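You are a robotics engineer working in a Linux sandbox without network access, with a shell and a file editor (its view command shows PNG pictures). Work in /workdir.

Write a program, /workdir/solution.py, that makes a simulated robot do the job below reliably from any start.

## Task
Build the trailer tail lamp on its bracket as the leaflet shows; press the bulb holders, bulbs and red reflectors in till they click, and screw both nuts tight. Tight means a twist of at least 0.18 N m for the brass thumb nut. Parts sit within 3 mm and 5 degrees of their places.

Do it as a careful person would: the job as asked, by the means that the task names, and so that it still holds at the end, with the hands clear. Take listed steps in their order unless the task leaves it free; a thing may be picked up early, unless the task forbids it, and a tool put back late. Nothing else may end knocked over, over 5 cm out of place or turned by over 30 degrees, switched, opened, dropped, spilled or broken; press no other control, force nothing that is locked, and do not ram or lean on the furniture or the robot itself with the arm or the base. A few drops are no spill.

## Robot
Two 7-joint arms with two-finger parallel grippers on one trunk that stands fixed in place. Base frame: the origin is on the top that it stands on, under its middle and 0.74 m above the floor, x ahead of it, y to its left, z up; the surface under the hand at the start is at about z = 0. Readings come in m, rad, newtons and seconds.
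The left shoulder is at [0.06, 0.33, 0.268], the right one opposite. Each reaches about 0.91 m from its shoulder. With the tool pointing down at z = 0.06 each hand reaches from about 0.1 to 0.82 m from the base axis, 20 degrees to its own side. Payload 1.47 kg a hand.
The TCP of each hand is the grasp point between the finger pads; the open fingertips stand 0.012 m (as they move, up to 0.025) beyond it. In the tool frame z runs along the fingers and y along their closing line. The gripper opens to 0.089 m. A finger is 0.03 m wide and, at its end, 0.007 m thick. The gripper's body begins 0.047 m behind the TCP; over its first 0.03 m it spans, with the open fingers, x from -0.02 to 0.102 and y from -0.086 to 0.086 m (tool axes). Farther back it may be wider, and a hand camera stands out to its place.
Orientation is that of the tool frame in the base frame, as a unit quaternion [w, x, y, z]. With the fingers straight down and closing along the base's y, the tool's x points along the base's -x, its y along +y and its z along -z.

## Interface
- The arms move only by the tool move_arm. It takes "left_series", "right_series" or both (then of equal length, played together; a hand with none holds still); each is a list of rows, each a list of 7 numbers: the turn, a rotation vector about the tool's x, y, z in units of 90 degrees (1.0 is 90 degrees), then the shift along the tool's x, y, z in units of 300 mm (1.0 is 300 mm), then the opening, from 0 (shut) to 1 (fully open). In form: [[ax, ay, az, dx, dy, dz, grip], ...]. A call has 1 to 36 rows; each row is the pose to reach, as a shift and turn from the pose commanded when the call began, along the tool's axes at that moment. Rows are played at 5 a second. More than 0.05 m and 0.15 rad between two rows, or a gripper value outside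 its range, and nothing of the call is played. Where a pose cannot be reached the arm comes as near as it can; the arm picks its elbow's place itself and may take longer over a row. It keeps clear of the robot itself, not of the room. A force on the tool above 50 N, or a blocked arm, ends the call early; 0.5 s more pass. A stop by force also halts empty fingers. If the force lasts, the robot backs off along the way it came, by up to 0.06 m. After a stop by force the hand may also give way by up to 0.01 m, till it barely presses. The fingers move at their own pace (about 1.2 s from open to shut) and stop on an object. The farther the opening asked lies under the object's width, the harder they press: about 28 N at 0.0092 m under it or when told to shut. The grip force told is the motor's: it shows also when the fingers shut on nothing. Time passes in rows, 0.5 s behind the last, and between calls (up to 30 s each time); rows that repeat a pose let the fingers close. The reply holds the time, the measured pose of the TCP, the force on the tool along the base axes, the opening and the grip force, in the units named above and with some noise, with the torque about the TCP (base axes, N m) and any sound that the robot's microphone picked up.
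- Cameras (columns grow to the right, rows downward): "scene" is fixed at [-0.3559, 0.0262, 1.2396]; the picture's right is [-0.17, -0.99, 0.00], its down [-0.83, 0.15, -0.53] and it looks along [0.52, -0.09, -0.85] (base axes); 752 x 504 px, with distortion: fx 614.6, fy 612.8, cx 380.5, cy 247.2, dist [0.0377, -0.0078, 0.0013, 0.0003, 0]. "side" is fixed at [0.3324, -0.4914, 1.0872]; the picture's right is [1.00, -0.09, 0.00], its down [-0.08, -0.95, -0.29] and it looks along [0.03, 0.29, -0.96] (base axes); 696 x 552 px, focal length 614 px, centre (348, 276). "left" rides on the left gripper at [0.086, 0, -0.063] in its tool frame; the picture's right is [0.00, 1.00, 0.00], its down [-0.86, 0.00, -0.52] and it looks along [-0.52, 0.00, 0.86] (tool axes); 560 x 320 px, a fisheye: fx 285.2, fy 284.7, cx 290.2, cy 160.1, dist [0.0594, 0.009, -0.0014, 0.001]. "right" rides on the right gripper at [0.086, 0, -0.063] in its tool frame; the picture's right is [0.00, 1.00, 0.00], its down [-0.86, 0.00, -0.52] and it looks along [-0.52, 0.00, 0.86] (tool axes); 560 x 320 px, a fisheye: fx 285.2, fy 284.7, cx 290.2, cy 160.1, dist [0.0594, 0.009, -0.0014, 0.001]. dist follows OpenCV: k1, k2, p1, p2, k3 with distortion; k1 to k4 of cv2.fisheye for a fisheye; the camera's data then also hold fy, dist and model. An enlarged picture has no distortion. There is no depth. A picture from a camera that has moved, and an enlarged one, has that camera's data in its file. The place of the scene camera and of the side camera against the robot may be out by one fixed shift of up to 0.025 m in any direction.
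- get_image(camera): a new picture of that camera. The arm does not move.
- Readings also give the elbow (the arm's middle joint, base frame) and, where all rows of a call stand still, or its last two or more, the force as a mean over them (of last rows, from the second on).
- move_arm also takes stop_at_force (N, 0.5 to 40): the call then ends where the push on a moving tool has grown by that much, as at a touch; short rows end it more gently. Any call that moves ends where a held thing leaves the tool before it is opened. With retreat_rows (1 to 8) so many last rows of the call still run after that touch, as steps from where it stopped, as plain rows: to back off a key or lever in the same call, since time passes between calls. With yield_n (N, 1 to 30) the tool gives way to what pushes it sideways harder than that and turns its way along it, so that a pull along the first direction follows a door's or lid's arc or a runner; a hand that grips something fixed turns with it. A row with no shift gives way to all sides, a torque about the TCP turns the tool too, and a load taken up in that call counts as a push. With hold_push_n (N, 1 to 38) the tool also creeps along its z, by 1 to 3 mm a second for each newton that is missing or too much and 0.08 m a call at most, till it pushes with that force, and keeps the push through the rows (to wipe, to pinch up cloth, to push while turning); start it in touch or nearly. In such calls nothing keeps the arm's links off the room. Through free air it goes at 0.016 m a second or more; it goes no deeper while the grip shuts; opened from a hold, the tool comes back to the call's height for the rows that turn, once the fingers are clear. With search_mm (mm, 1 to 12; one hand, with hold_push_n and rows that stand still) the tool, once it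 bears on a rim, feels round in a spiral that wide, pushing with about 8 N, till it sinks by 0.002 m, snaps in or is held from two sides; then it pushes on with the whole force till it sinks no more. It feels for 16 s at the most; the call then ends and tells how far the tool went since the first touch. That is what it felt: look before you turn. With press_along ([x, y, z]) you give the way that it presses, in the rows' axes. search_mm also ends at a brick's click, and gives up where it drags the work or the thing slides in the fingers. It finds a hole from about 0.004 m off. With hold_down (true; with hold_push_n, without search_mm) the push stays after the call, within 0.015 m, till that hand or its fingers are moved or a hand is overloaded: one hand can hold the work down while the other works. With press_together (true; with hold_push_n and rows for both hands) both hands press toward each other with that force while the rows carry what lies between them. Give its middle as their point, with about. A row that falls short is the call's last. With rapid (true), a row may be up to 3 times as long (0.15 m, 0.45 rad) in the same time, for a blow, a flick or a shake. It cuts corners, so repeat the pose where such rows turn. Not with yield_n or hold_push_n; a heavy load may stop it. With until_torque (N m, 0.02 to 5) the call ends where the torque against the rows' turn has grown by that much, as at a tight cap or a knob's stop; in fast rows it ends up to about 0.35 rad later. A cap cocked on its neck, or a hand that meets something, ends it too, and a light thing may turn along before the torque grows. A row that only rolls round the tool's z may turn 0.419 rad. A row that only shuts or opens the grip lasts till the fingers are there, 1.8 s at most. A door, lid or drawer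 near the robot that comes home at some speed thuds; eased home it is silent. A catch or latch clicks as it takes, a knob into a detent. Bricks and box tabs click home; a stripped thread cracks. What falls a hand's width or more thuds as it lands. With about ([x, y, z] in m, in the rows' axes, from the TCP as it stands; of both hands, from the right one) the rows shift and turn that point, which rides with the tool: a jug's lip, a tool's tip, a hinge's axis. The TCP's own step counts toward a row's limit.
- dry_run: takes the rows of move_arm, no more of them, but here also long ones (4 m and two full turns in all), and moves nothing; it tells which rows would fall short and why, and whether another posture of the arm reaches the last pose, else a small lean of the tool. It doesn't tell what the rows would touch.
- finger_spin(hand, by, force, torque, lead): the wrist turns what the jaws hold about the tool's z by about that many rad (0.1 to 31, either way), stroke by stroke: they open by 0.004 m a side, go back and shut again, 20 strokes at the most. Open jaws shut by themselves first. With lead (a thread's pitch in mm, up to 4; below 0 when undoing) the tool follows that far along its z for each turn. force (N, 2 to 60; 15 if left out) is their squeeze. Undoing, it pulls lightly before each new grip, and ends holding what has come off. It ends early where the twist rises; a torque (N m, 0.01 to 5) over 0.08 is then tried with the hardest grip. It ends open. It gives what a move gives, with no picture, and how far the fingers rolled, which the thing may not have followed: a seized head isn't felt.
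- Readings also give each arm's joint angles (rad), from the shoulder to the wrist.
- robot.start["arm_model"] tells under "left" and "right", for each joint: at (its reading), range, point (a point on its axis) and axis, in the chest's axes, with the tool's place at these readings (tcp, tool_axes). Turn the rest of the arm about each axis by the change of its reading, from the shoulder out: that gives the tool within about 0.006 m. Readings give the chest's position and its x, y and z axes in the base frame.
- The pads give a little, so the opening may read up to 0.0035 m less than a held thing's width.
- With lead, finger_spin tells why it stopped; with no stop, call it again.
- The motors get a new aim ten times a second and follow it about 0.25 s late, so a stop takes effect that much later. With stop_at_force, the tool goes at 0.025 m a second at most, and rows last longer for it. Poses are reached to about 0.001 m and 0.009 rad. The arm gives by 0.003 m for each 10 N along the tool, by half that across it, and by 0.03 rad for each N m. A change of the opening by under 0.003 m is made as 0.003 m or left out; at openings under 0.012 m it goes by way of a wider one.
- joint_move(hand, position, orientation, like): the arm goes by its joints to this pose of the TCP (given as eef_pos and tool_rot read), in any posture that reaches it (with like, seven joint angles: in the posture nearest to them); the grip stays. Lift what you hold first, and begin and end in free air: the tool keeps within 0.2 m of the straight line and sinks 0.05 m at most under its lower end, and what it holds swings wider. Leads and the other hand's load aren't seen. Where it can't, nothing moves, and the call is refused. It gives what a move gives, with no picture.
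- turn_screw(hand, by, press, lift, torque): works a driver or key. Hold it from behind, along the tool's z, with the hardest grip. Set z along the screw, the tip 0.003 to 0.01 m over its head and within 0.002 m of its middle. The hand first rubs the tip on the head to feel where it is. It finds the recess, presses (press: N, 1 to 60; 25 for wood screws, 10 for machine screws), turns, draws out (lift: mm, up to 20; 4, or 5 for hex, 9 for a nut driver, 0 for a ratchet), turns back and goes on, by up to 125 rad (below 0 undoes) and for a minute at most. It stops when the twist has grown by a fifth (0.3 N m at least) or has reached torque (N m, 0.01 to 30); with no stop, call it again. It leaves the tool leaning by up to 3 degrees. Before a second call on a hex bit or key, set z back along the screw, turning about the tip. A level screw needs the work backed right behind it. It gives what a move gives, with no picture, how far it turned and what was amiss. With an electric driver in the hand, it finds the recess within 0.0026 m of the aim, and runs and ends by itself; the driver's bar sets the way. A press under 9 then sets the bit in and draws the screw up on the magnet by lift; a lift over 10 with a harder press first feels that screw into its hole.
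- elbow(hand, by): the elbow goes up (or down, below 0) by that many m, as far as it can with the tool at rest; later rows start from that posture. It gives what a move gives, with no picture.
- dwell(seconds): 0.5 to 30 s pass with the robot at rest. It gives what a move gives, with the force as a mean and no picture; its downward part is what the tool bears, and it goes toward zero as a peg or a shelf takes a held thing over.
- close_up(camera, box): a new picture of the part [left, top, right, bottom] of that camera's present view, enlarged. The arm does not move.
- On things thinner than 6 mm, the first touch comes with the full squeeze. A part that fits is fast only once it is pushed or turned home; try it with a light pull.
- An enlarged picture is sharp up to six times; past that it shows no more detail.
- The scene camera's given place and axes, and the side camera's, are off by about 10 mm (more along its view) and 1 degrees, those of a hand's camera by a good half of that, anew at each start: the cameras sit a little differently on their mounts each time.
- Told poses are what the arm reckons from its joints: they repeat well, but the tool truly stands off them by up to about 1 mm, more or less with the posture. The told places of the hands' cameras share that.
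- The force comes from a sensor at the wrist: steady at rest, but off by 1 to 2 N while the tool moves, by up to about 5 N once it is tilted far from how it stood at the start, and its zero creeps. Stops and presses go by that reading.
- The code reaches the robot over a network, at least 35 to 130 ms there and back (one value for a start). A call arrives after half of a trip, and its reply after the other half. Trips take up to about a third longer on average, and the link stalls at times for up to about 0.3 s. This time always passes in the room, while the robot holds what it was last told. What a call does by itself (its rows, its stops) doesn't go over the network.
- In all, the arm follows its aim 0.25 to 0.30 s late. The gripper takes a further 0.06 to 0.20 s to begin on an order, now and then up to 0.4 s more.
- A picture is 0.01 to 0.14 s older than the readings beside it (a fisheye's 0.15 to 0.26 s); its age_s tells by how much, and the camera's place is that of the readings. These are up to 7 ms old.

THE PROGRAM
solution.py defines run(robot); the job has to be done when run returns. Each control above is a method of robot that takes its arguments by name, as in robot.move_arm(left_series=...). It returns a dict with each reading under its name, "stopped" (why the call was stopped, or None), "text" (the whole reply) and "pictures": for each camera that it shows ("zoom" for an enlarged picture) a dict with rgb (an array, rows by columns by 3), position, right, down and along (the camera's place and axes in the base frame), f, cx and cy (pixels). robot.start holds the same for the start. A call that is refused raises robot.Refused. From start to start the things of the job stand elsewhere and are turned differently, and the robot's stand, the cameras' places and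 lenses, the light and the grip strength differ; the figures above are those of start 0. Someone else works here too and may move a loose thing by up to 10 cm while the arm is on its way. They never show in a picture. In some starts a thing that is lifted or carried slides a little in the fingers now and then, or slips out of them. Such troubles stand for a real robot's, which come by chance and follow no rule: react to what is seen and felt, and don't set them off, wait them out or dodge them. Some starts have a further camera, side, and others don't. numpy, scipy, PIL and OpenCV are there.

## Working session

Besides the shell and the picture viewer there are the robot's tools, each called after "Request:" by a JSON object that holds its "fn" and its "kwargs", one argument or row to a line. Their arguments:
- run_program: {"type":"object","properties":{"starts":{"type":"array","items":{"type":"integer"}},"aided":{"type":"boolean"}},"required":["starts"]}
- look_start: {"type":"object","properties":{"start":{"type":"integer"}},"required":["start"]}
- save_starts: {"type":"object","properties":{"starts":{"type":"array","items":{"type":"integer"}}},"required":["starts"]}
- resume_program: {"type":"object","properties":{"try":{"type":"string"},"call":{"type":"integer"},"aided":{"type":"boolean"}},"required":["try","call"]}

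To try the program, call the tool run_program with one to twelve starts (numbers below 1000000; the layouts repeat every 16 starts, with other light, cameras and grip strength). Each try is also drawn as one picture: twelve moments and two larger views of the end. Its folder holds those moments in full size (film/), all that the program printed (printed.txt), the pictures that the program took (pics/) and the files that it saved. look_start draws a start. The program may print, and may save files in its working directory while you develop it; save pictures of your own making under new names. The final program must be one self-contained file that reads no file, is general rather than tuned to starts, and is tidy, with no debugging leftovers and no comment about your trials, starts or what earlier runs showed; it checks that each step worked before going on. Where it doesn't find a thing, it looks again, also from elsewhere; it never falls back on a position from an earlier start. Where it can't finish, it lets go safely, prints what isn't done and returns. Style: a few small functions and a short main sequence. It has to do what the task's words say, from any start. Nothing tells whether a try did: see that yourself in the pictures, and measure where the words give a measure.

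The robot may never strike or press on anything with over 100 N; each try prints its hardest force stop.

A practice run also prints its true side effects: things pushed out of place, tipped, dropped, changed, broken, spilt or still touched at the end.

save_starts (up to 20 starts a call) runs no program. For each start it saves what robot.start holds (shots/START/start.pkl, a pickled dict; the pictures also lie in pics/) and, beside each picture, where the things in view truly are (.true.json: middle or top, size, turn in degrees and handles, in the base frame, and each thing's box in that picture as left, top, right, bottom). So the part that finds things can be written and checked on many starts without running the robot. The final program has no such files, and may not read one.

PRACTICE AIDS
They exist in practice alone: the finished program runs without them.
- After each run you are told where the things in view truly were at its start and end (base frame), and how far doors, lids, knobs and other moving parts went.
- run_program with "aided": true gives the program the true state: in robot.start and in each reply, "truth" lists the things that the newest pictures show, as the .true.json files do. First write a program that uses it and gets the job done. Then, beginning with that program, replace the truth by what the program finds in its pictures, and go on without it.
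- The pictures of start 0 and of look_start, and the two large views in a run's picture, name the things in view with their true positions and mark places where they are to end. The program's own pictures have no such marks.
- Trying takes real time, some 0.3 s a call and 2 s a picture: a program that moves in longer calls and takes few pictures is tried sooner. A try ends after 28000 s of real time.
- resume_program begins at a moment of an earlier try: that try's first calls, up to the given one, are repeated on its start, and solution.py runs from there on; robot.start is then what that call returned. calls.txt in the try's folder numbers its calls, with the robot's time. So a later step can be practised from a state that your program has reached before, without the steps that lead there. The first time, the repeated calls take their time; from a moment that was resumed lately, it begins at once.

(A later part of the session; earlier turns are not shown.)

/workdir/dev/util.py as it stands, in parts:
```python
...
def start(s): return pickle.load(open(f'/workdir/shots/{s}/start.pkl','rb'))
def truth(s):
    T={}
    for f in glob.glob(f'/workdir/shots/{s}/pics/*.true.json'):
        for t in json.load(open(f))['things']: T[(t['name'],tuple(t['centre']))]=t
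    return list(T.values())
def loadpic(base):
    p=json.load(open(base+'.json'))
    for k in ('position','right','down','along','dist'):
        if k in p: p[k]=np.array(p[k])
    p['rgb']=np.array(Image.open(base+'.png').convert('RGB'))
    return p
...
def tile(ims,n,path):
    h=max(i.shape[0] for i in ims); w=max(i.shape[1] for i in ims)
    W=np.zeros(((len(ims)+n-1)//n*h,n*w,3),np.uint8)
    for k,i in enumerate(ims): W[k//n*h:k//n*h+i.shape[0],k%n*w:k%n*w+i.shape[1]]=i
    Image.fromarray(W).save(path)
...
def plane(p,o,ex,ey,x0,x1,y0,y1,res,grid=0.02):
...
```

Request:
{"fn": "run_program", "kwargs": {
  "starts": [24]
}}

```text
start 24: the program ran to its end; ended at 60 s after 48 calls; force stops 0; side effects: none; picture: runs/005_start24/film.png
truly, at the start (base frame, m): blue lamp gasket middle [0.37, 0.175, 0.014], turned 0.0 degrees; black lamp cover middle [0.37, -0.275, 0.017], turned 0.0 degrees; chrome reflector cup middle [0.198, -0.104, 0.013], turned -145.0 degrees; orange lamp lens middle [0.375, -0.447, 0.019], turned 80.0 degrees; chrome reflector cup middle [0.541, -0.356, 0.013], turned -111.0 degrees; red lamp lens middle [0.182, -0.276, 0.019], turned 78.0 degrees; chrome reflector cup middle [0.251, -0.391, 0.013], turned 126.0 degrees; white lamp lens middle [0.527, -0.462, 0.019], turned -157.0 degrees; nylon washer middle [0.25, 0.31, 0.02], turned -90.0 degrees; nylon washer middle [0.25, 0.26, 0.02], turned -90.0 degrees; orange bulb holder middle [0.192, 0.269, 0.014], turned -166.0 degrees; orange lamp bulb middle [0.461, -0.002, 0.009], turned -107.0 degrees; red bulb holder middle [0.294, 0.372, 0.014], turned -73.0 degrees; red lamp bulb middle [0.424, 0.309, 0.009], turned -88.0 degrees; white bulb holder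 middle [0.691, 0.34, 0.014], turned -53.0 degrees; white lamp bulb middle [0.504, 0.405, 0.009], turned 167.0 degrees
truly, at the end (base frame, m): blue lamp gasket middle [0.37, 0.175, 0.014], turned 0.0 degrees; black lamp cover middle [0.37, -0.275, 0.017], turned 0.0 degrees; chrome reflector cup middle [0.198, -0.104, 0.013], turned -145.0 degrees; orange lamp lens middle [0.375, -0.447, 0.019], turned 80.0 degrees; chrome reflector cup middle [0.541, -0.356, 0.013], turned -111.0 degrees; red lamp lens middle [0.182, -0.276, 0.019], turned 78.0 degrees; chrome reflector cup middle [0.251, -0.391, 0.013], turned 126.0 degrees; white lamp lens middle [0.527, -0.462, 0.019], turned -157.0 degrees; nylon washer middle [0.25, 0.31, 0.02], turned -90.0 degrees; nylon washer middle [0.25, 0.26, 0.02], turned -90.0 degrees; orange bulb holder middle [0.192, 0.269, 0.014], turned -166.0 degrees; orange lamp bulb middle [0.461, -0.002, 0.009], turned -107.0 degrees; red bulb holder middle [0.294, 0.372, 0.014], turned -73.0 degrees; red lamp bulb middle [0.424, 0.309, 0.009], turned -88.0 degrees; white bulb holder middle [0.691, 0.34, 0.014], turned -53.0 degrees; white lamp bulb middle [0.504, 0.405, 0.009], turned 167.0 degrees
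4.0
right jm [ 0.3139 -0.04    0.1766] -> [ 0.3136 -0.0399  0.1764] q [0.12, -0.62, 0.951, 2.721, 0.049, 0.522, 1.012] None t 9.4 2.6
right jm [ 0.355  -0.0353  0.1814] -> [ 0.3554 -0.0356  0.181 ] q [1.147, -0.258, -0.436, 2.494, 0.159, 0.703, -0.972] None t 13.7 3.4
right jm [ 0.3655 -0.0419  0.1812] -> [ 0.3649 -0.0422  0.1806] q [0.333, 0.087, 0.293, 2.07, 0.248, 1.262, -2.452] None t 16.5 2.8
right jm [ 0.355  -0.0902  0.1742] -> [ 0.355  -0.0902  0.1739] q [-0.817, -1.028, 1.237, 2.356, 0.946, 1.403, 1.503] None t 22.0 5.0
right jm [ 0.4082 -0.04    0.1733] -> [ 0.4086 -0.0402  0.1729] q [0.134, 0.01, 0.559, 2.199, -0.002, 0.932, 0.691] None t 24.3 1.9
right jm [ 0.1569 -0.104   0.1146] -> [ 0.1566 -0.1039  0.115 ] q [1.641, -0.66, -0.068, 3.012, -0.749, 0.951, 2.086] None t 27.9 2.6
right jm [ 0.2408 -0.104   0.1139] -> [ 0.2414 -0.1042  0.1138] q [1.745, -0.515, -0.984, 2.676, -0.29, 0.962, 1.056] None t 30.2 1.9
right jm [ 0.3339 -0.447   0.1206] -> [ 0.3336 -0.4465  0.1207] q [-0.532, -0.276, -0.415, 2.8, -2.234, -0.419, 1.375] None t 33.9 3.3
right jm [ 0.4178 -0.447   0.1199] -> [ 0.4183 -0.4468  0.1204] q [0.515, 0.911, -1.251, 1.785, -2.414, -1.325, 2.176] None t 36.5 2.2
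right jm [ 0.3289 -0.275   0.1686] -> [ 0.3285 -0.2747  0.1683] q [-0.66, -0.792, 0.529, 2.813, -2.316, -0.637, 2.391] None t 39.6 2.7
right jm [ 0.4482 -0.275   0.1533] -> [ 0.4483 -0.2752  0.1532] q [0.836, 0.838, -1.164, 1.663, -2.443, -1.422, 2.646] None t 42.6 2.6
right jm [ 0.2  -0.55  0.35] -> [ 0.1998 -0.55    0.3501] q [0.52, 0.691, -2.218, 1.979, -2.611, -1.62, 2.388] None t 45.1 2.1
left jm [0.37   0.1339 0.1656] -> [0.3697 0.1337 0.1652] q [-0.902, -0.665, 1.541, 2.213, 0.209, 1.276, 2.005] None t 47.7 2.6
left jm [0.37   0.2532 0.1503] -> [0.3694 0.253  0.1502] q [-0.384, -0.48, 0.478, 2.693, 0.578, 0.953, 1.262] None t 50.1 1.5
refused it found no way there; nothing moved
left jm [0.3128 0.285  0.1159] -> [0.3127 0.285  0.116 ] q [0.419, -0.384, -0.274, 2.723, -0.07, 1.026, 0.215] None t 52.5 1.5
refused it found no way there; nothing moved
left jm [0.3368 0.372  0.1149] -> [0.3372 0.3726 0.1149] q [0.328, -0.305, -0.463, 2.644, -0.182, 1.023, 0.016] None t 54.0 1.0
left jm [0.3829 0.309  0.1106] -> [0.3823 0.3086 0.1109] q [0.693, -0.716, -0.969, 3.007, -1.574, 0.414, 1.145] None t 56.7 1.7
left jm [0.4668 0.309  0.1099] -> [0.4666 0.3087 0.1099] q [-0.408, 0.157, 0.468, 2.201, -0.068, 1.045, 0.106] None t 59.5 2.4
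refused it found no way there; nothing moved
```

```bash
cd /workdir; d=$(ls -d runs/* | tail -1); echo $d; cut -c1-170 $d/printed.txt; cd dev; python3 - <<EOF
from util import *
import os
d='/workdir/$d/'
L=lambda ns:[loadpic(d+n)['rgb'] for n in ns if os.path.exists(d+n+'.png')]
tile(L(['br0','br0_0','br0_2','br4','br4_0','br4_2']),3,'/tmp/a.png')
tile(L(['cup0','lens0','cover0','cup1','lens1','cover1']),3,'/tmp/b.png')
tile(L(['gasket1','rack0','holder0','bulb0','rack1','holder1']),3,'/tmp/c.png')
EOF
```

```text
runs/005_start24
left jm [0.2  0.6  0.35] -> [0.1998 0.6    0.3495] q [-1.222, -0.59, 0.091, 2.222, 0.051, 1.51, 0.424] None t 3.9 4.5
right jm [ 0.35 -0.2   0.3 ] -> [ 0.3501 -0.1999  0.3   ] q [-0.012, -0.592, 0.332, 2.335, 0.19, 1.375, 0.227] None t 7.6 4.0
right jm [ 0.3139 -0.04    0.1766] -> [ 0.3136 -0.0399  0.1764] q [0.12, -0.62, 0.951, 2.721, 0.049, 0.522, 1.012] None t 9.4 2.6
right jm [ 0.355  -0.0353  0.1814] -> [ 0.3554 -0.0356  0.181 ] q [1.147, -0.258, -0.436, 2.494, 0.159, 0.703, -0.972] None t 13.7 3.4
right jm [ 0.3655 -0.0419  0.1812] -> [ 0.3649 -0.0422  0.1806] q [0.333, 0.087, 0.293, 2.07, 0.248, 1.262, -2.452] None t 16.5 2.8
right jm [ 0.355  -0.0902  0.1742] -> [ 0.355  -0.0902  0.1739] q [-0.817, -1.028, 1.237, 2.356, 0.946, 1.403, 1.503] None t 22.0 5.0
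right jm [ 0.4082 -0.04    0.1733] -> [ 0.4086 -0.0402  0.1729] q [0.134, 0.01, 0.559, 2.199, -0.002, 0.932, 0.691] None t 24.3 1.9
right jm [ 0.1569 -0.104   0.1146] -> [ 0.1566 -0.1039  0.115 ] q [1.641, -0.66, -0.068, 3.012, -0.749, 0.951, 2.086] None t 27.9 2.6
right jm [ 0.2408 -0.104   0.1139] -> [ 0.2414 -0.1042  0.1138] q [1.745, -0.515, -0.984, 2.676, -0.29, 0.962, 1.056] None t 30.2 1.9
right jm [ 0.3339 -0.447   0.1206] -> [ 0.3336 -0.4465  0.1207] q [-0.532, -0.276, -0.415, 2.8, -2.234, -0.419, 1.375] None t 33.9 3.3
right jm [ 0.4178 -0.447   0.1199] -> [ 0.4183 -0.4468  0.1204] q [0.515, 0.911, -1.251, 1.785, -2.414, -1.325, 2.176] None t 36.5 2.2
right jm [ 0.3289 -0.275   0.1686] -> [ 0.3285 -0.2747  0.1683] q [-0.66, -0.792, 0.529, 2.813, -2.316, -0.637, 2.391] None t 39.6 2.7
right jm [ 0.4482 -0.275   0.1533] -> [ 0.4483 -0.2752  0.1532] q [0.836, 0.838, -1.164, 1.663, -2.443, -1.422, 2.646] None t 42.6 2.6
right jm [ 0.2  -0.55  0.35] -> [ 0.1998 -0.55    0.3501] q [0.52, 0.691, -2.218, 1.979, -2.611, -1.62, 2.388] None t 45.1 2.1
left jm [0.37   0.1339 0.1656] -> [0.3697 0.1337 0.1652] q [-0.902, -0.665, 1.541, 2.213, 0.209, 1.276, 2.005] None t 47.7 2.6
left jm [0.37   0.2532 0.1503] -> [0.3694 0.253  0.1502] q [-0.384, -0.48, 0.478, 2.693, 0.578, 0.953, 1.262] None t 50.1 1.5
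refused it found no way there; nothing moved
left jm [0.3128 0.285  0.1159] -> [0.3127 0.285  0.116 ] q [0.419, -0.384, -0.274, 2.723, -0.07, 1.026, 0.215] None t 52.5 1.5
refused it found no way there; nothing moved
left jm [0.3368 0.372  0.1149] -> [0.3372 0.3726 0.1149] q [0.328, -0.305, -0.463, 2.644, -0.182, 1.023, 0.016] None t 54.0 1.0
left jm [0.3829 0.309  0.1106] -> [0.3823 0.3086 0.1109] q [0.693, -0.716, -0.969, 3.007, -1.574, 0.414, 1.145] None t 56.7 1.7
left jm [0.4668 0.309  0.1099] -> [0.4666 0.3087 0.1099] q [-0.408, 0.157, 0.468, 2.201, -0.068, 1.045, 0.106] None t 59.5 2.4
refused it found no way there; nothing moved
```

View /tmp/a.png

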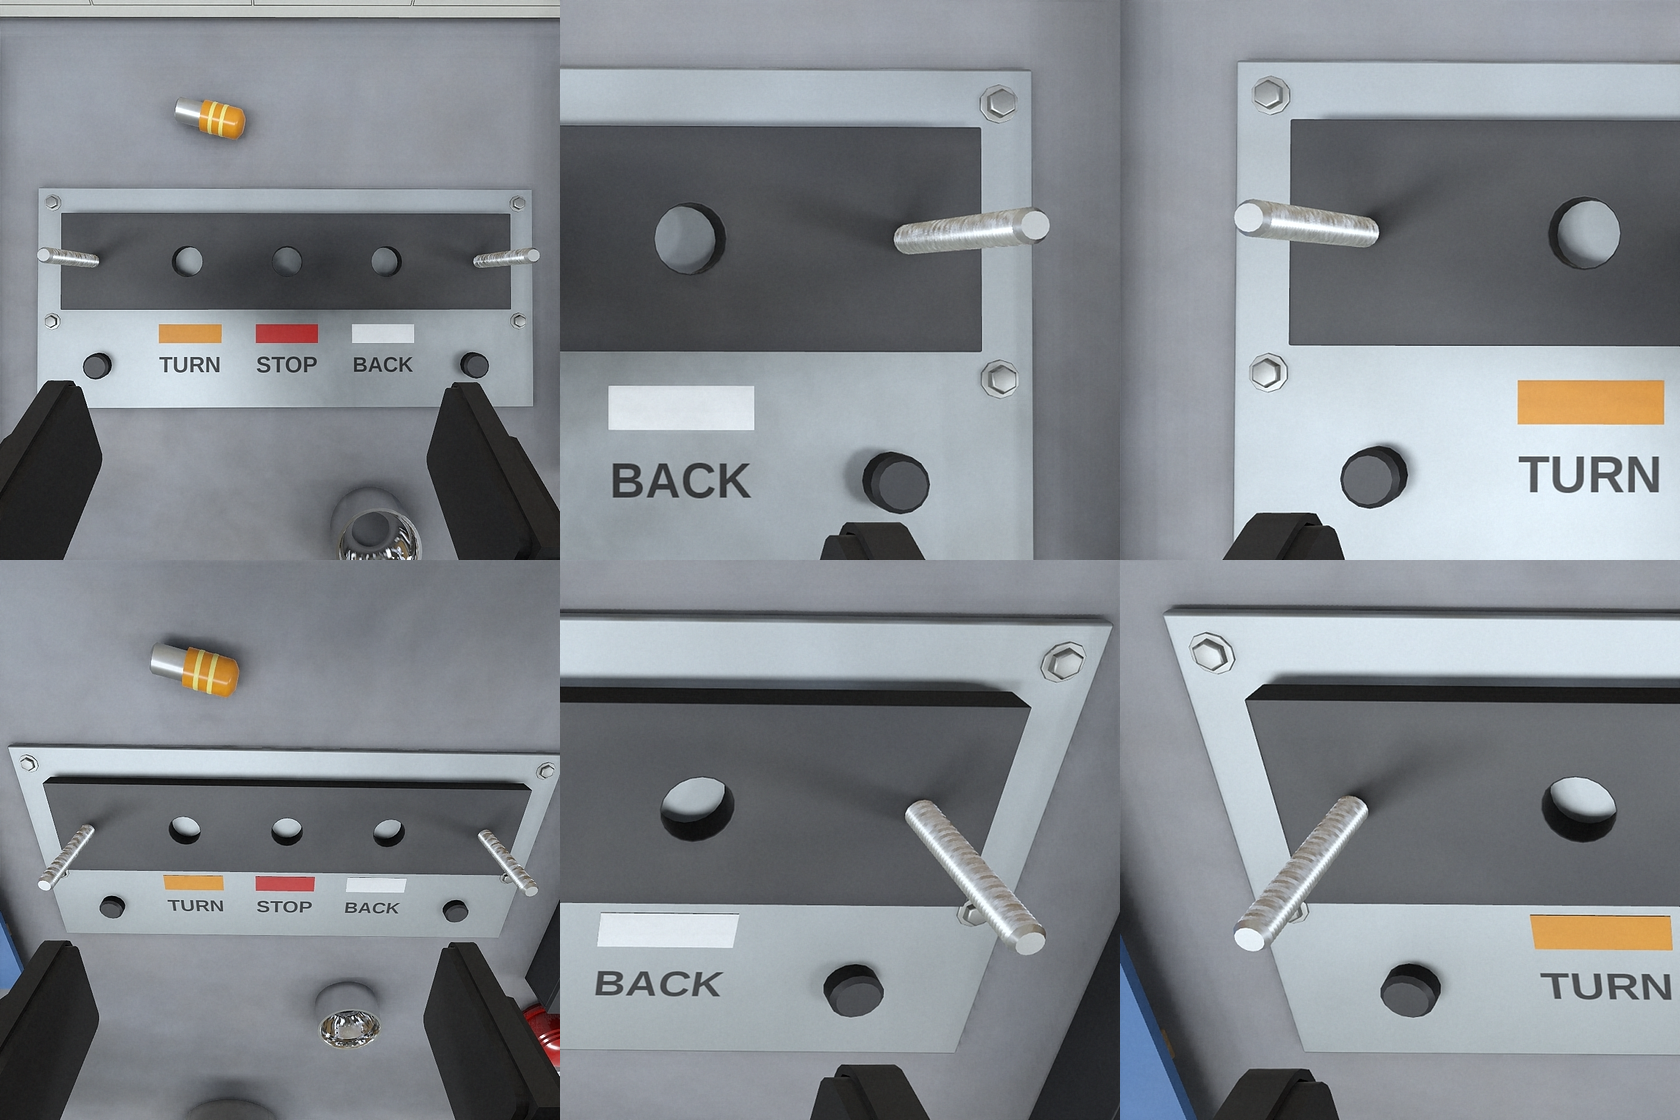

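View /tmp/b.png

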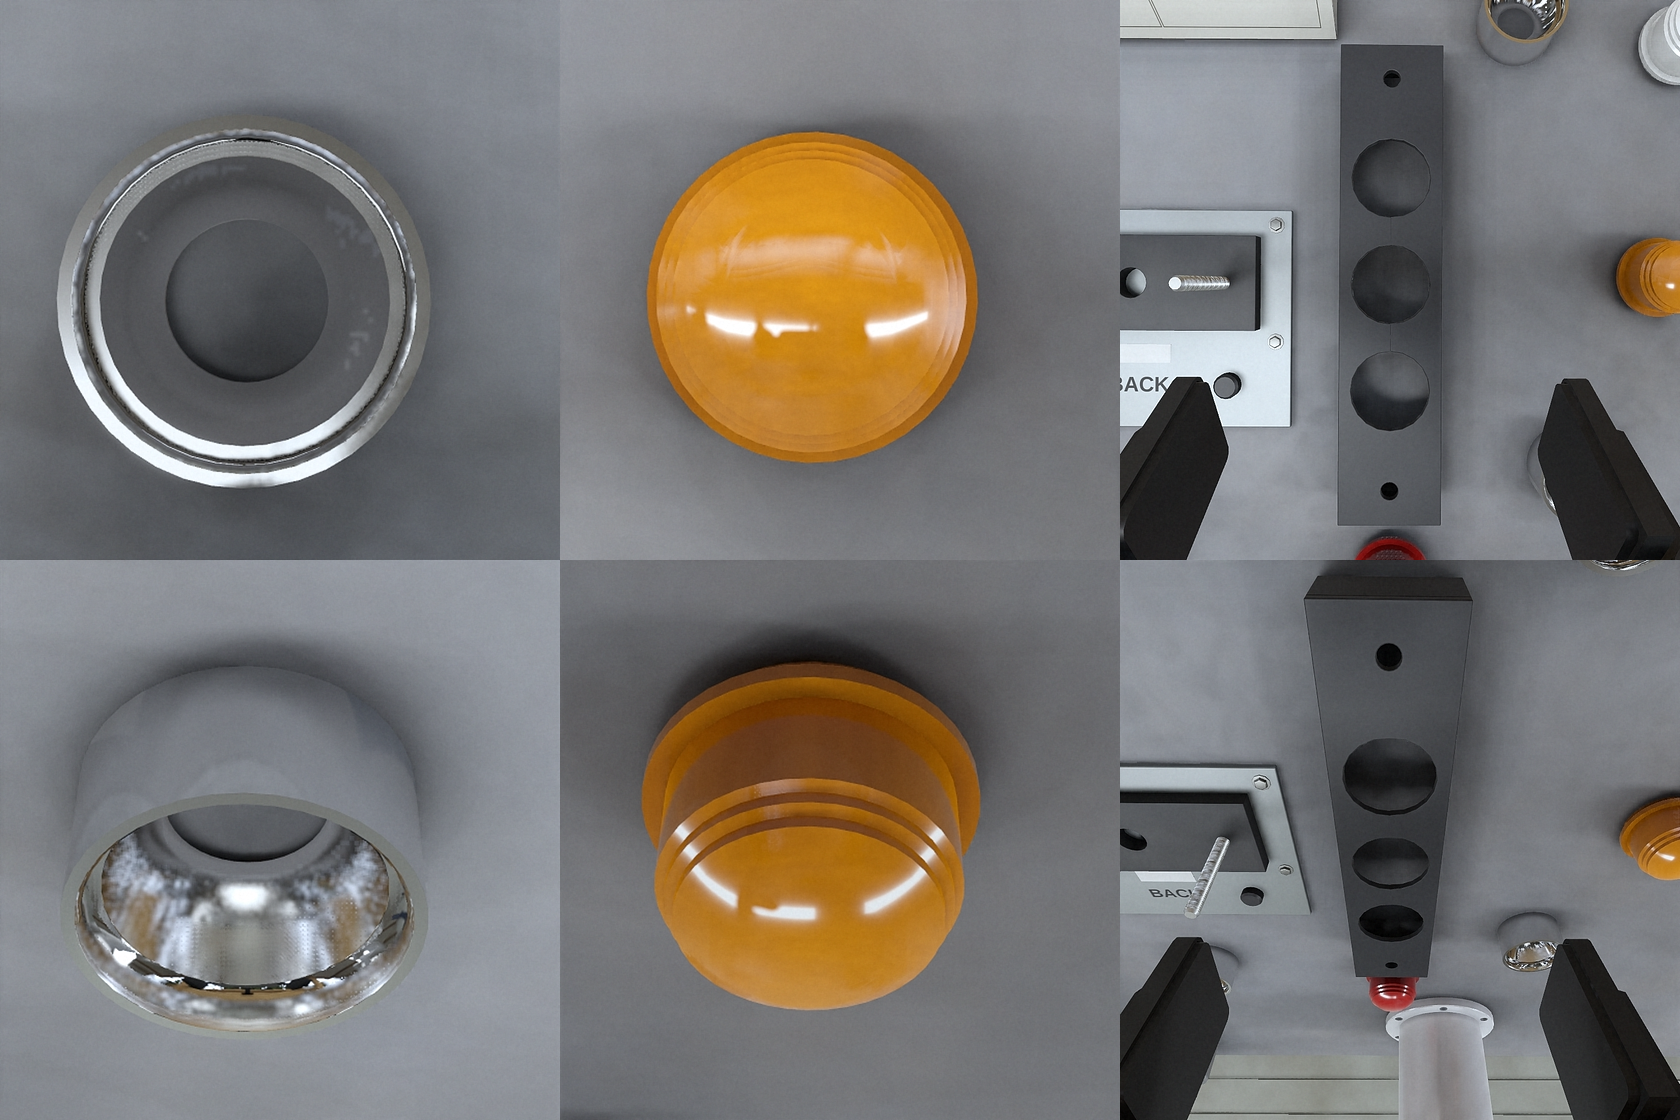

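View /tmp/c.png

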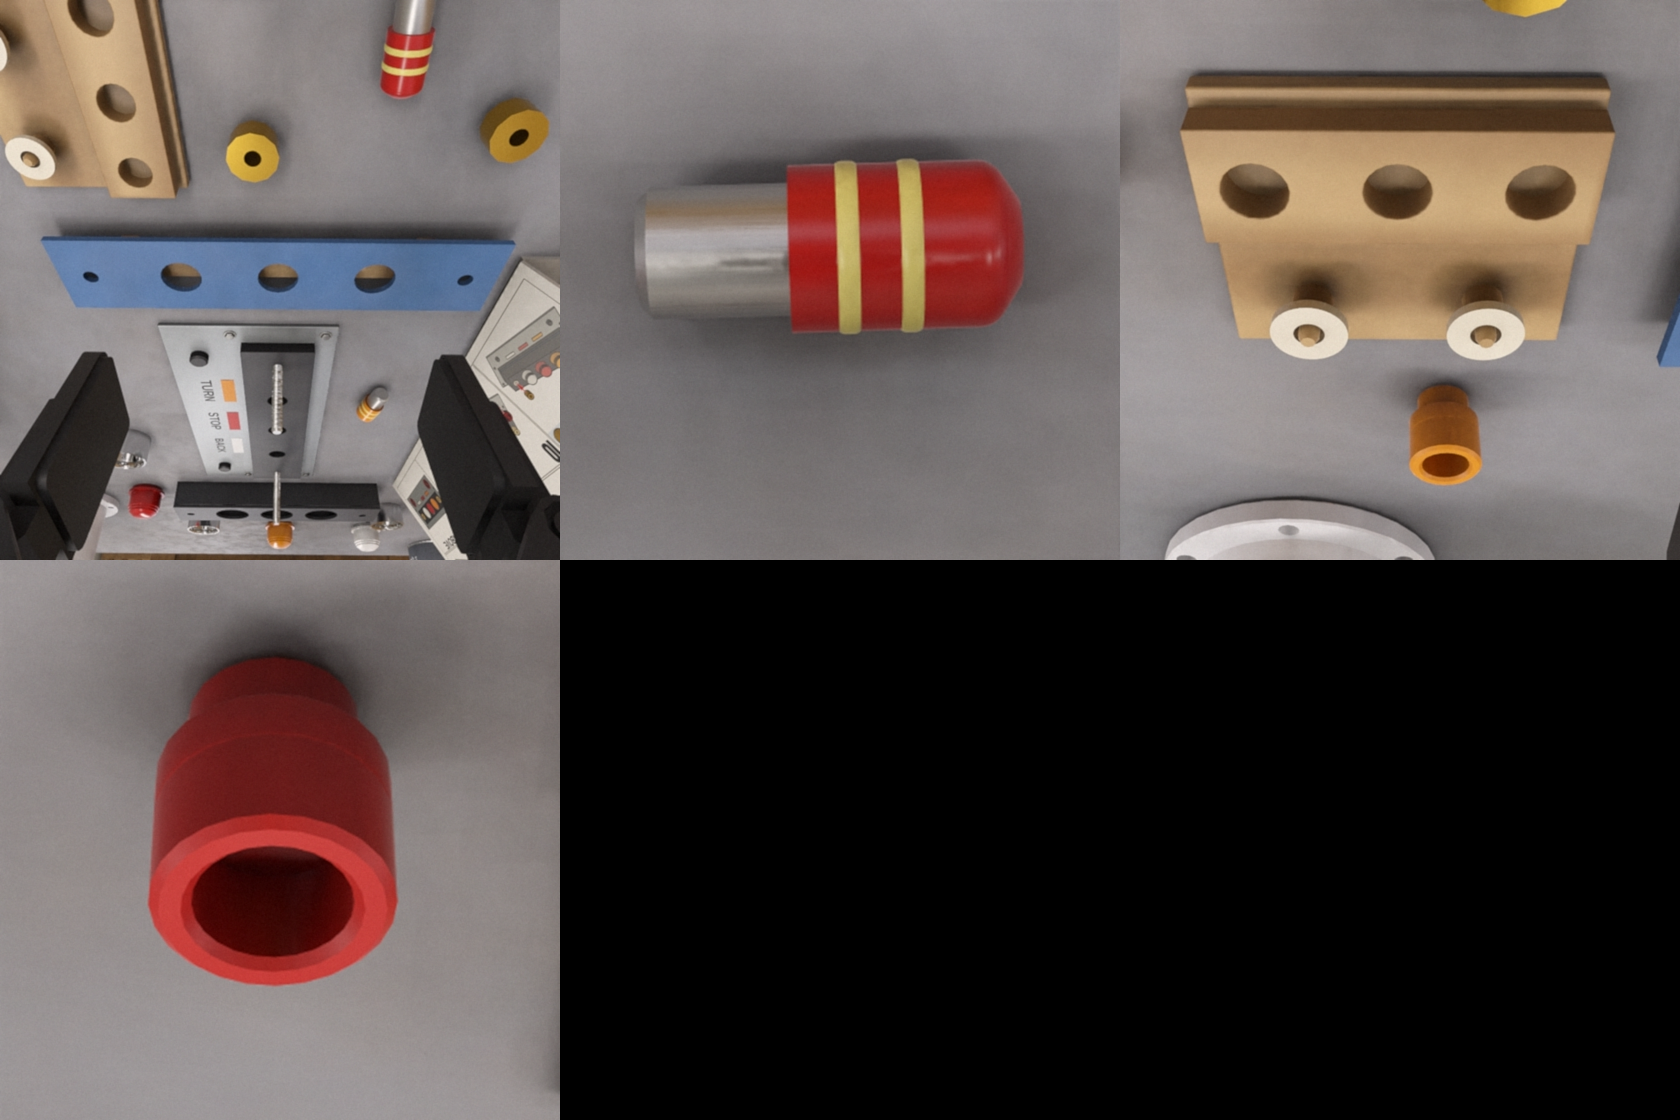

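```bash
cd /workdir/dev; cat > ba.py <<'EOF'
from util import *
from scipy.optimize import least_squares
from scipy.ndimage import map_coordinates
import sys
d='/workdir/runs/005_start24/'
names=['br0','br1','br2','br3','br4','br0_0','br0_1','br0_2','br4_0','br4_1','br4_2']
P=[loadpic(d+n) for n in names]
for p in P: p['g']=cv2.GaussianBlur(p['rgb'].astype(np.float32),(0,0),.8); p['R']=np.array([p['right'],p['down'],p['along']]).T
D=dict(x=.37,y=-.04,yaw=-np.pi/2,tx=0,ty=0,tz=0,rx=0,ry=0,rz=0,pix=-.5,zp=.003,zb=.011,hl=.14,hw=.03,pitch=.062,rh=.009,us=.12,zs=.068,rs=.003,up=.12,vp=-.066,rp=.0075,zpeg=.011,ll=.02,l0=-.041,l1=-.053,pl=.158,p0=.046,p1=-.094,rs2=.004)
def cam(p,D,i):
    o=np.array([D.get(f'e{i}_{k}',0) for k in range(3)])
    return p['position']+o+p['R']@[D['tx'],D['ty'],D['tz']],p['R']@Rot.from_rotvec([D['rx'],D['ry'],D['rz']]).as_matrix()
def proj(p,D,X,i):
    c,R=cam(p,D,i); W=Rot.from_euler('z',D['yaw']).apply(X)+[D['x'],D['y'],0]
    q=(W-c)@R; return q[:,:2]/q[:,2:]*p['f']+[p['cx']+D['pix'],p['cy']+D['pix']]
def line(a,b,n):
    a,b=np.array(a),np.array(b); t=np.linspace(.06,.94,n)[:,None]; return a+(b-a)*t,np.tile((b-a)/np.linalg.norm(b-a),(n,1))
def circ(c,r,n=24):
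    t=np.arange(n)*2*np.pi/n; return np.array(c)+r*np.stack([np.cos(t),np.sin(t),0*t],1),np.stack([-np.sin(t),np.cos(t),0*t],1)
def rect(x0,x1,y0,y1,z,n,m): return [line((x0,y0,z),(x1,y0,z),n),line((x1,y0,z),(x1,y1,z),m),line((x1,y1,z),(x0,y1,z),n),line((x0,y1,z),(x0,y0,z),m)]
def model(D,c):
    L=[]
    hl,hw=D['hl'],D['hw']
    top=rect(-hl,hl,-hw,hw,D['zb'],40,12); bot=rect(-hl,hl,-hw,hw,D['zp'],40,12)
    for k,f in enumerate([-hw-c[1],c[0]-hl,c[1]-hw,-hl-c[0]]):
        if f<0: L.append(top[k])
        elif f>.04: L+= [top[k],bot[k]]
    for k in (-1,0,1):
        L.append(circ((k*D['pitch'],0,D['zb']),D['rh']))
        L+=rect(k*D['pitch']-D['ll'],k*D['pitch']+D['ll'],D['l1'],D['l0'],D['zp'],8,4)
    for k in (-1,1):
        L.append(circ((k*D['us'],0,D['zs']),D['rs'],16))
        L.append(circ((k*D['up'],D['vp'],D['zpeg']),D['rp'],16))
        v=np.array([k*D['us']-c[0],-c[1],0]); v/=np.linalg.norm(v); n=np.array([-v[1],v[0],0])
        for s in(-1,1): L.append(line(np.array([k*D['us'],0,D['zb']+.003])+s*n*D['rs2'],np.array([k*D['us'],0,D['zs']-.006])+s*n*D['rs2'],10))
    L+=rect(-D['pl'],D['pl'],D['p1'],D['p0'],D['zp'],20,12)
    return np.concatenate([l[0] for l in L]),np.concatenate([l[1] for l in L])
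def measure(p,uv,n,reach):
    s=np.arange(-reach-1,reach+1.01,.5); q=uv[:,None]+n[:,None]*s[None,:,None]
    v=cv2.remap(p['g'],q[...,0].astype('f4'),q[...,1].astype('f4'),cv2.INTER_LINEAR,borderMode=cv2.BORDER_REPLICATE)
    g=np.linalg.norm(v[:,2:]-v[:,:-2],axis=2); s=s[1:-1]
    k=np.argmax((g*np.exp(-(s/reach)**2))[:,1:-1],1)+1; i=np.arange(len(k)); a,b,c=g[i,k-1],g[i,k],g[i,k+1]
    o=s[k]+.5*np.clip(.5*(a-c)/(a-2*b+c-1e-9),-1,1)
    ok=(b>4)&(uv>3).all(1)&(uv<556).all(1)&(b>=a)&(b>=c)
    return o,ok
def fit(keys,reach):
    M=[]
    for i,p in enumerate(P):
        c=Rot.from_euler('z',-D['yaw']).apply(cam(p,D,i)[0]-[D['x'],D['y'],0])
        X,T=model(D,c); uv=proj(p,D,X,i); t=proj(p,D,X+T*1e-4,i)-uv; t/=np.linalg.norm(t,axis=1)[:,None]; n=t[:,::-1]*[1,-1]
        o,ok=measure(p,uv,n,reach*p['f']/470 if reach>2 else reach); M.append((c,uv+n*o[:,None],n,ok))
    def res(v):
        E=dict(D,**dict(zip(keys,v)))
        return np.concatenate([(((proj(p,E,model(E,c)[0],i)-q)*n).sum(1))[ok] for i,(p,(c,q,n,ok)) in enumerate(zip(P,M))]+[[E[k]/.0003 for k in keys if k[0]=='e']])
    r=least_squares(res,[D.get(k,0) for k in keys],loss='cauchy',f_scale=max(.4,reach/4),x_scale='jac',max_nfev=12)
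    D.update(zip(keys,r.x)); print(reach,np.median(abs(r.fun)),len(r.fun))
def draw(ids,path):
    ims=[]
    for i in ids:
        p=P[i]; c=Rot.from_euler('z',-D['yaw']).apply(cam(p,D,i)[0]-[D['x'],D['y'],0]); im=p['rgb'].copy()
        for u in proj(p,D,model(D,c)[0],i): cv2.circle(im,(int(round(u[0]*16)),int(round(u[1]*16))),12,(255,0,255),-1,cv2.LINE_AA,4)
        ims.append(im)
    tile(ims,3,path)
if __name__=='__main__':
    base=['x','y','yaw','tx','ty','tz','rx','ry','rz']
    for r in (16,12,8,5,3): fit(base,r)
    dims=[k for k in D if k not in base+['hl','zp']]
    for r in (5,3,2,2): fit(base+dims,r)
    print({k:round(float(v),5) for k,v in D.items()})
    for r in (2,2): fit(base+dims+[f'e{i}_{k}' for i in range(11) for k in range(3)],r)
    print({k:round(float(v),5) for k,v in D.items()})
    draw([0,3,5,7,8,10],'/tmp/a.png')
    pickle.dump(D,open('/tmp/D.pkl','wb'))
EOF
time python3 ba.py
```

```text
16 2.894794330629572 2507
12 1.1924497866155224 2978
8 1.0486367747752479 2908
5 0.9175093359209885 2707
3 0.6872357636805082 2158
5 0.5052887994563561 2648
3 0.3339155330208118 2618
2 0.24771172745407938 2088
2 0.22881029044224654 2089
{'x': 0.36974, 'y': -0.0494, 'yaw': -1.56902, 'tx': 0.00289, 'ty': -0.0008, 'tz': -0.00359, 'rx': 0.01078, 'ry': 0.00989, 'rz': -0.00735, 'pix': -0.22745, 'zp': 0.003, 'zb': 0.01505, 'hl': 0.14, 'hw': 0.03002, 'pitch': 0.06221, 'rh': 0.00947, 'us': 0.12017, 'zs': 0.07123, 'rs': 0.00299, 'up': 0.1202, 'vp': -0.06615, 'rp': 0.00799, 'zpeg': 0.01055, 'll': 0.02, 'l0': -0.04023, 'l1': -0.05246, 'pl': 0.1608, 'p0': 0.04779, 'p1': -0.09397, 'rs2': 0.00399}
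2 0.17379016261615246 2104
2 0.1666392122929771 2433
{'x': 0.36984, 'y': -0.04931, 'yaw': -1.56716, 'tx': 0.00259, 'ty': -0.00116, 'tz': -0.00167, 'rx': 0.01012, 'ry': 0.01088, 'rz': -0.00881, 'pix': -0.18623, 'zp': 0.003, 'zb': 0.01311, 'hl': 0.14, 'hw': 0.02999, 'pitch': 0.06216, 'rh': 0.0095, 'us': 0.12018, 'zs': 0.06927, 'rs': 0.00299, 'up': 0.12014, 'vp': -0.0661, 'rp': 0.00799, 'zpeg': 0.00875, 'll': 0.0201, 'l0': -0.04005, 'l1': -0.05219, 'pl': 0.15957, 'p0': 0.04732, 'p1': -0.09337, 'rs2': 0.004, 'e0_0': 3e-05, 'e0_1': -0.00041, 'e0_2': -0.00017, 'e1_0': 0.00015, 'e1_1': 0.00049, 'e1_2': 0.00017, 'e2_0': -2e-05, 'e2_1': -1e-05, 'e2_2': 9e-05, 'e3_0': 4e-05, 'e3_1': -0.00022, 'e3_2': -0.00052, 'e4_0': 0.00092, 'e4_1': -9e-05, 'e4_2': -0.00011, 'e5_0': -6e-05, 'e5_1': -1e-05, 'e5_2': -0.00029, 'e6_0': -0.00016, 'e6_1': 0.00014, 'e6_2': -0.00044, 'e7_0': -0.00019, 'e7_1': -0.0, 'e7_2': -3e-05, 'e8_0': 0.00111, 'e8_1': 0.00019, 'e8_2': 6e-05, 'e9_0': 0.00122, 'e9_1': 8e-05, 'e9_2': 8e-05, 'e10_0': 0.0011, 'e10_1': -6e-05, 'e10_2': -2e-05}
real	0m19.057s
user	0m24.969s
sys	0m0.205s
```

View /tmp/a.png

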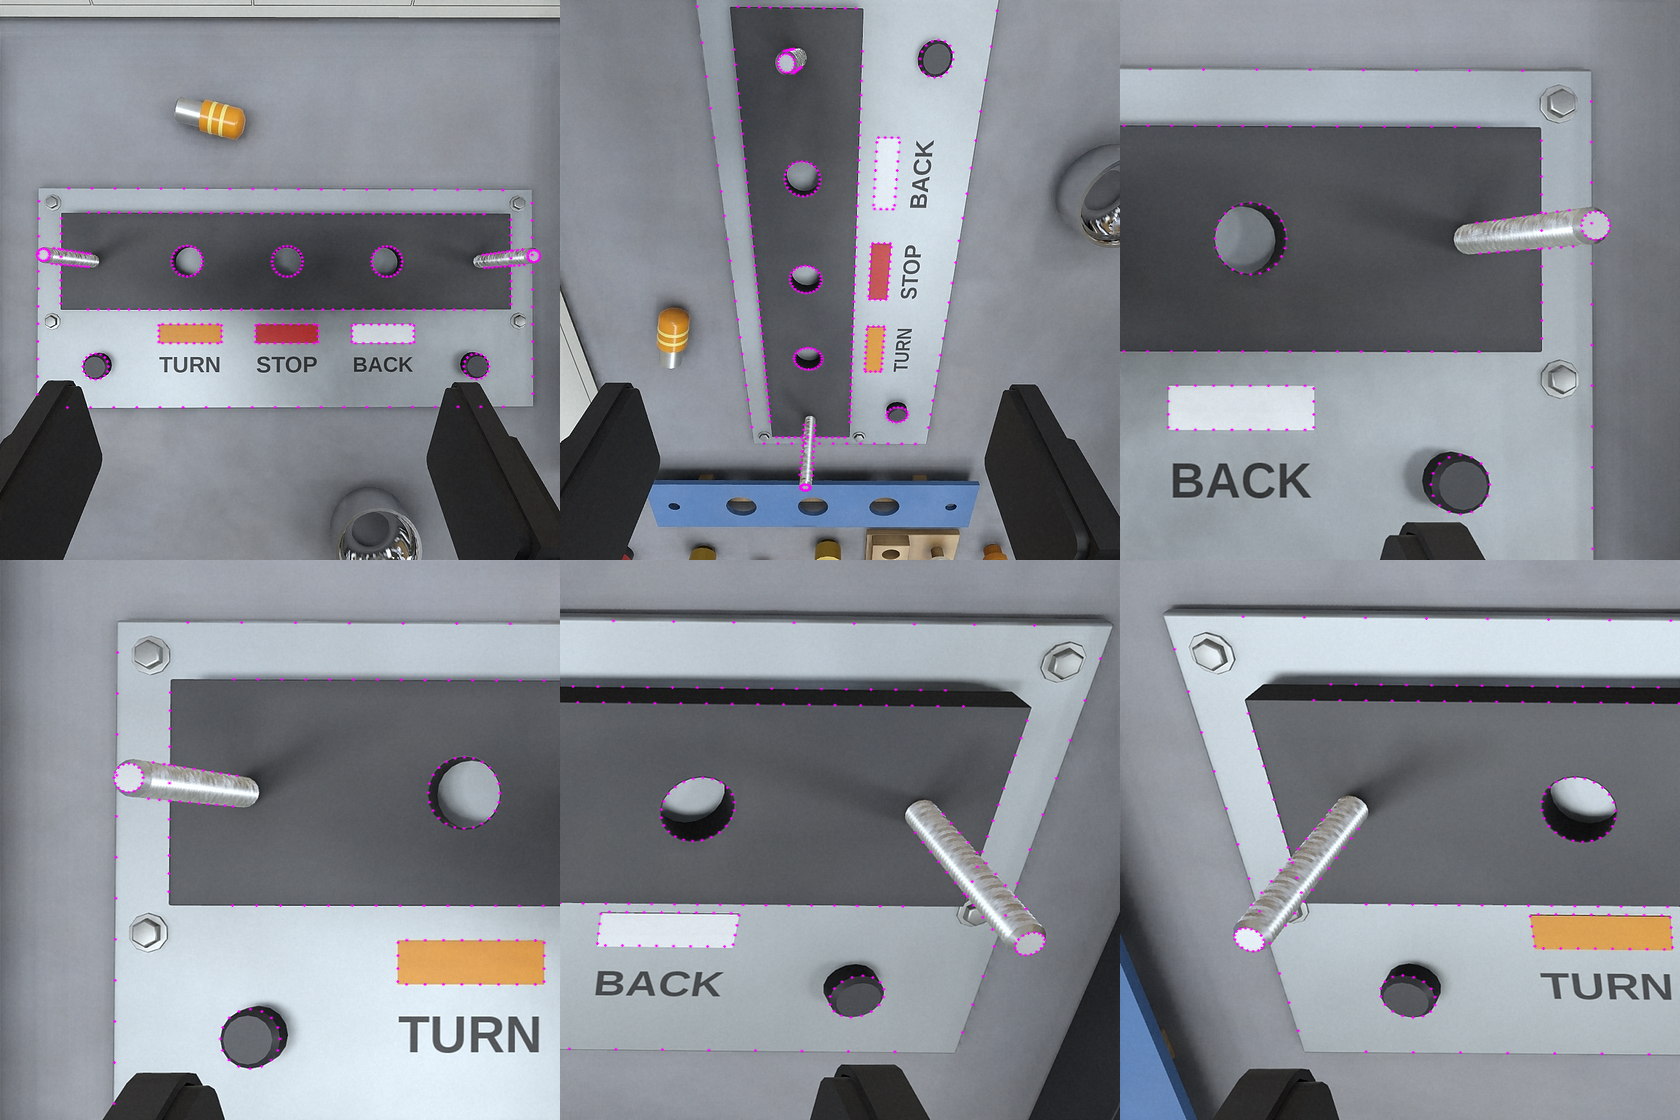

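```bash
cd /workdir
cd dev; python3 - <<'EOF'
from util import *
ims=[]
for s,c in [(27,'side'),(17,'scene'),(21,'scene'),(22,'side'),(1,'scene'),(6,'scene'),(11,'scene'),(29,'side')]:
    p=start(s)['pictures'][c]
    ims.append(plane(p,[0,0,0],[1,0,0],[0,0,1],-.35,.25,-.05,.9,.0016,.1))
tile(ims,4,'/tmp/a.png')
EOF
```

```text
(no output)
```

View /tmp/a.png

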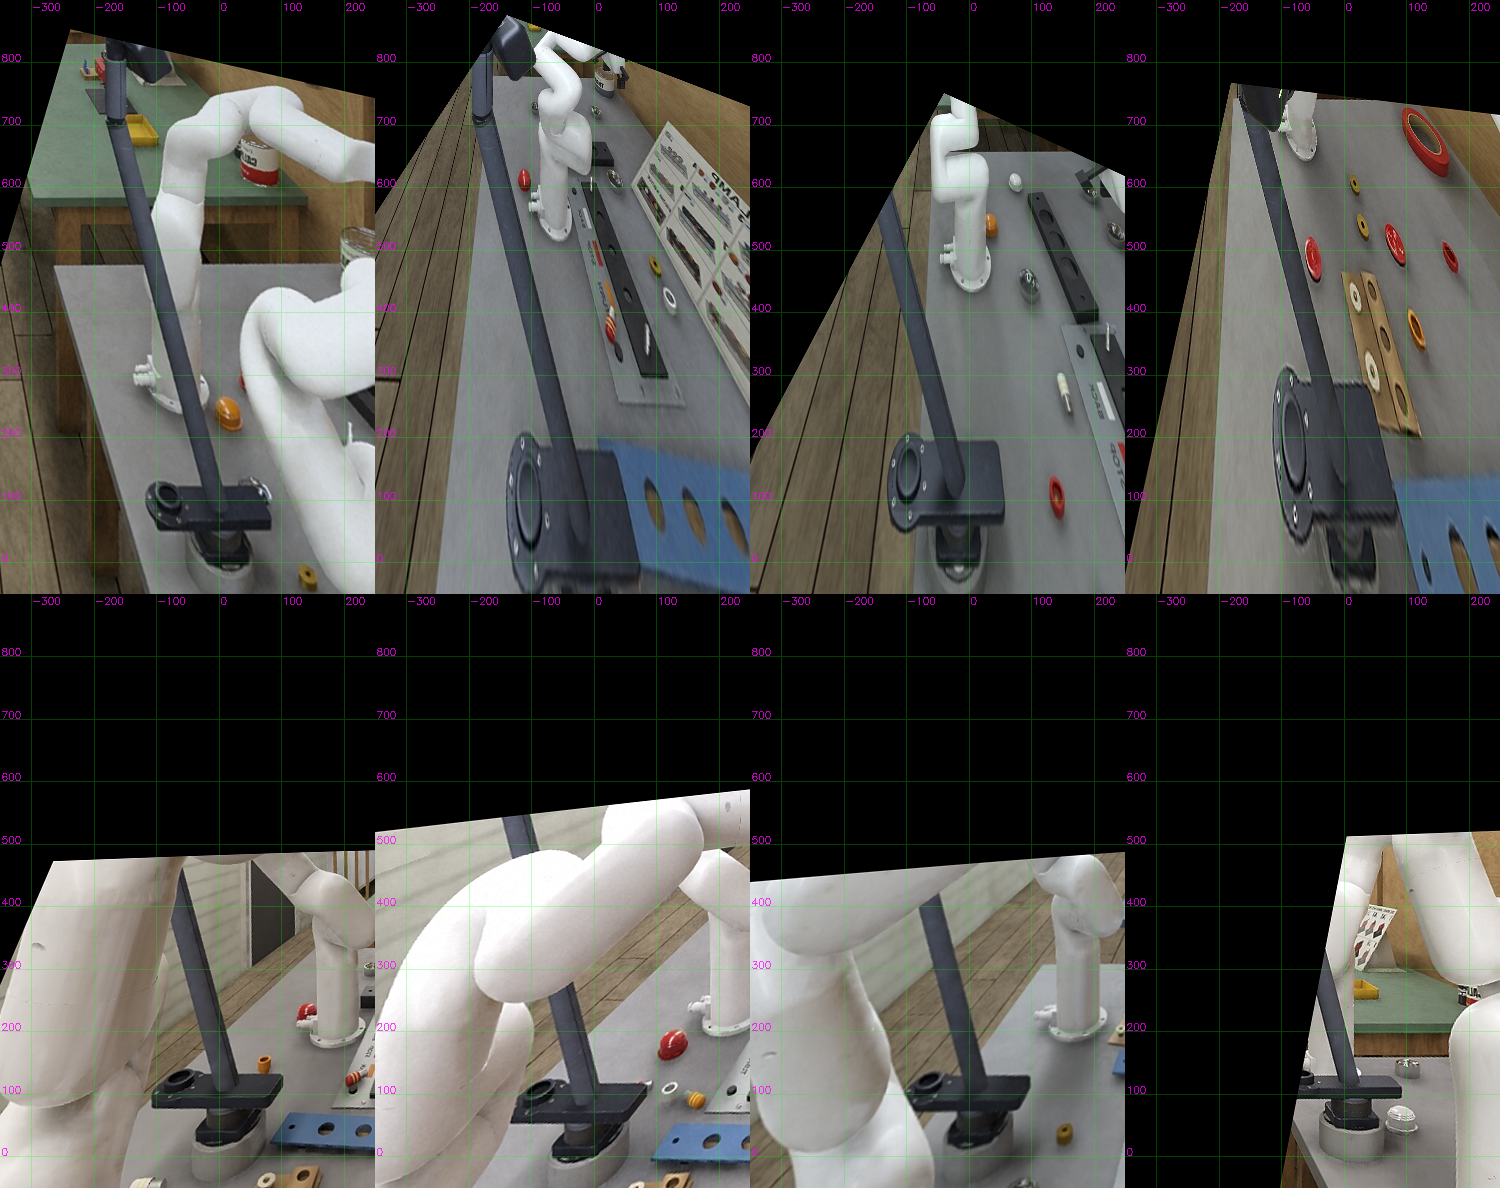

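```bash
cd /workdir/dev; python3 - <<'EOF'
from util import *
ims=[]
for s in range(16):
    g=[t for t in truth(s) if 'gasket' in t['name']][0]
    a=np.radians(round(g['yaw']/45)*45); v=np.array([np.cos(a),np.sin(a),0]); u=np.array([v[1],-v[0],0])
    o=np.array(g['centre'])*[1,1,0]+.225*u
    best=None
    for k in (s,s+16):
        for c in ('scene','side'):
            p=start(k)['pictures'][c]
            im=plane(p,o,u,v,-.62,.62,-.42,.45,.0032,.1)
            sc=(im.max(2)>70).mean()-2*(im.min(2)>185).mean()+.5*-p['along'][2]
            if best is None or sc>best[0]: best=(sc,im)
    im=best[1]; cv2.putText(im,str(s),(5,260),0,.7,(255,255,0),2); ims.append(im)
tile(ims,4,'/tmp/a.png')
EOF
```

```text
(no output)
```

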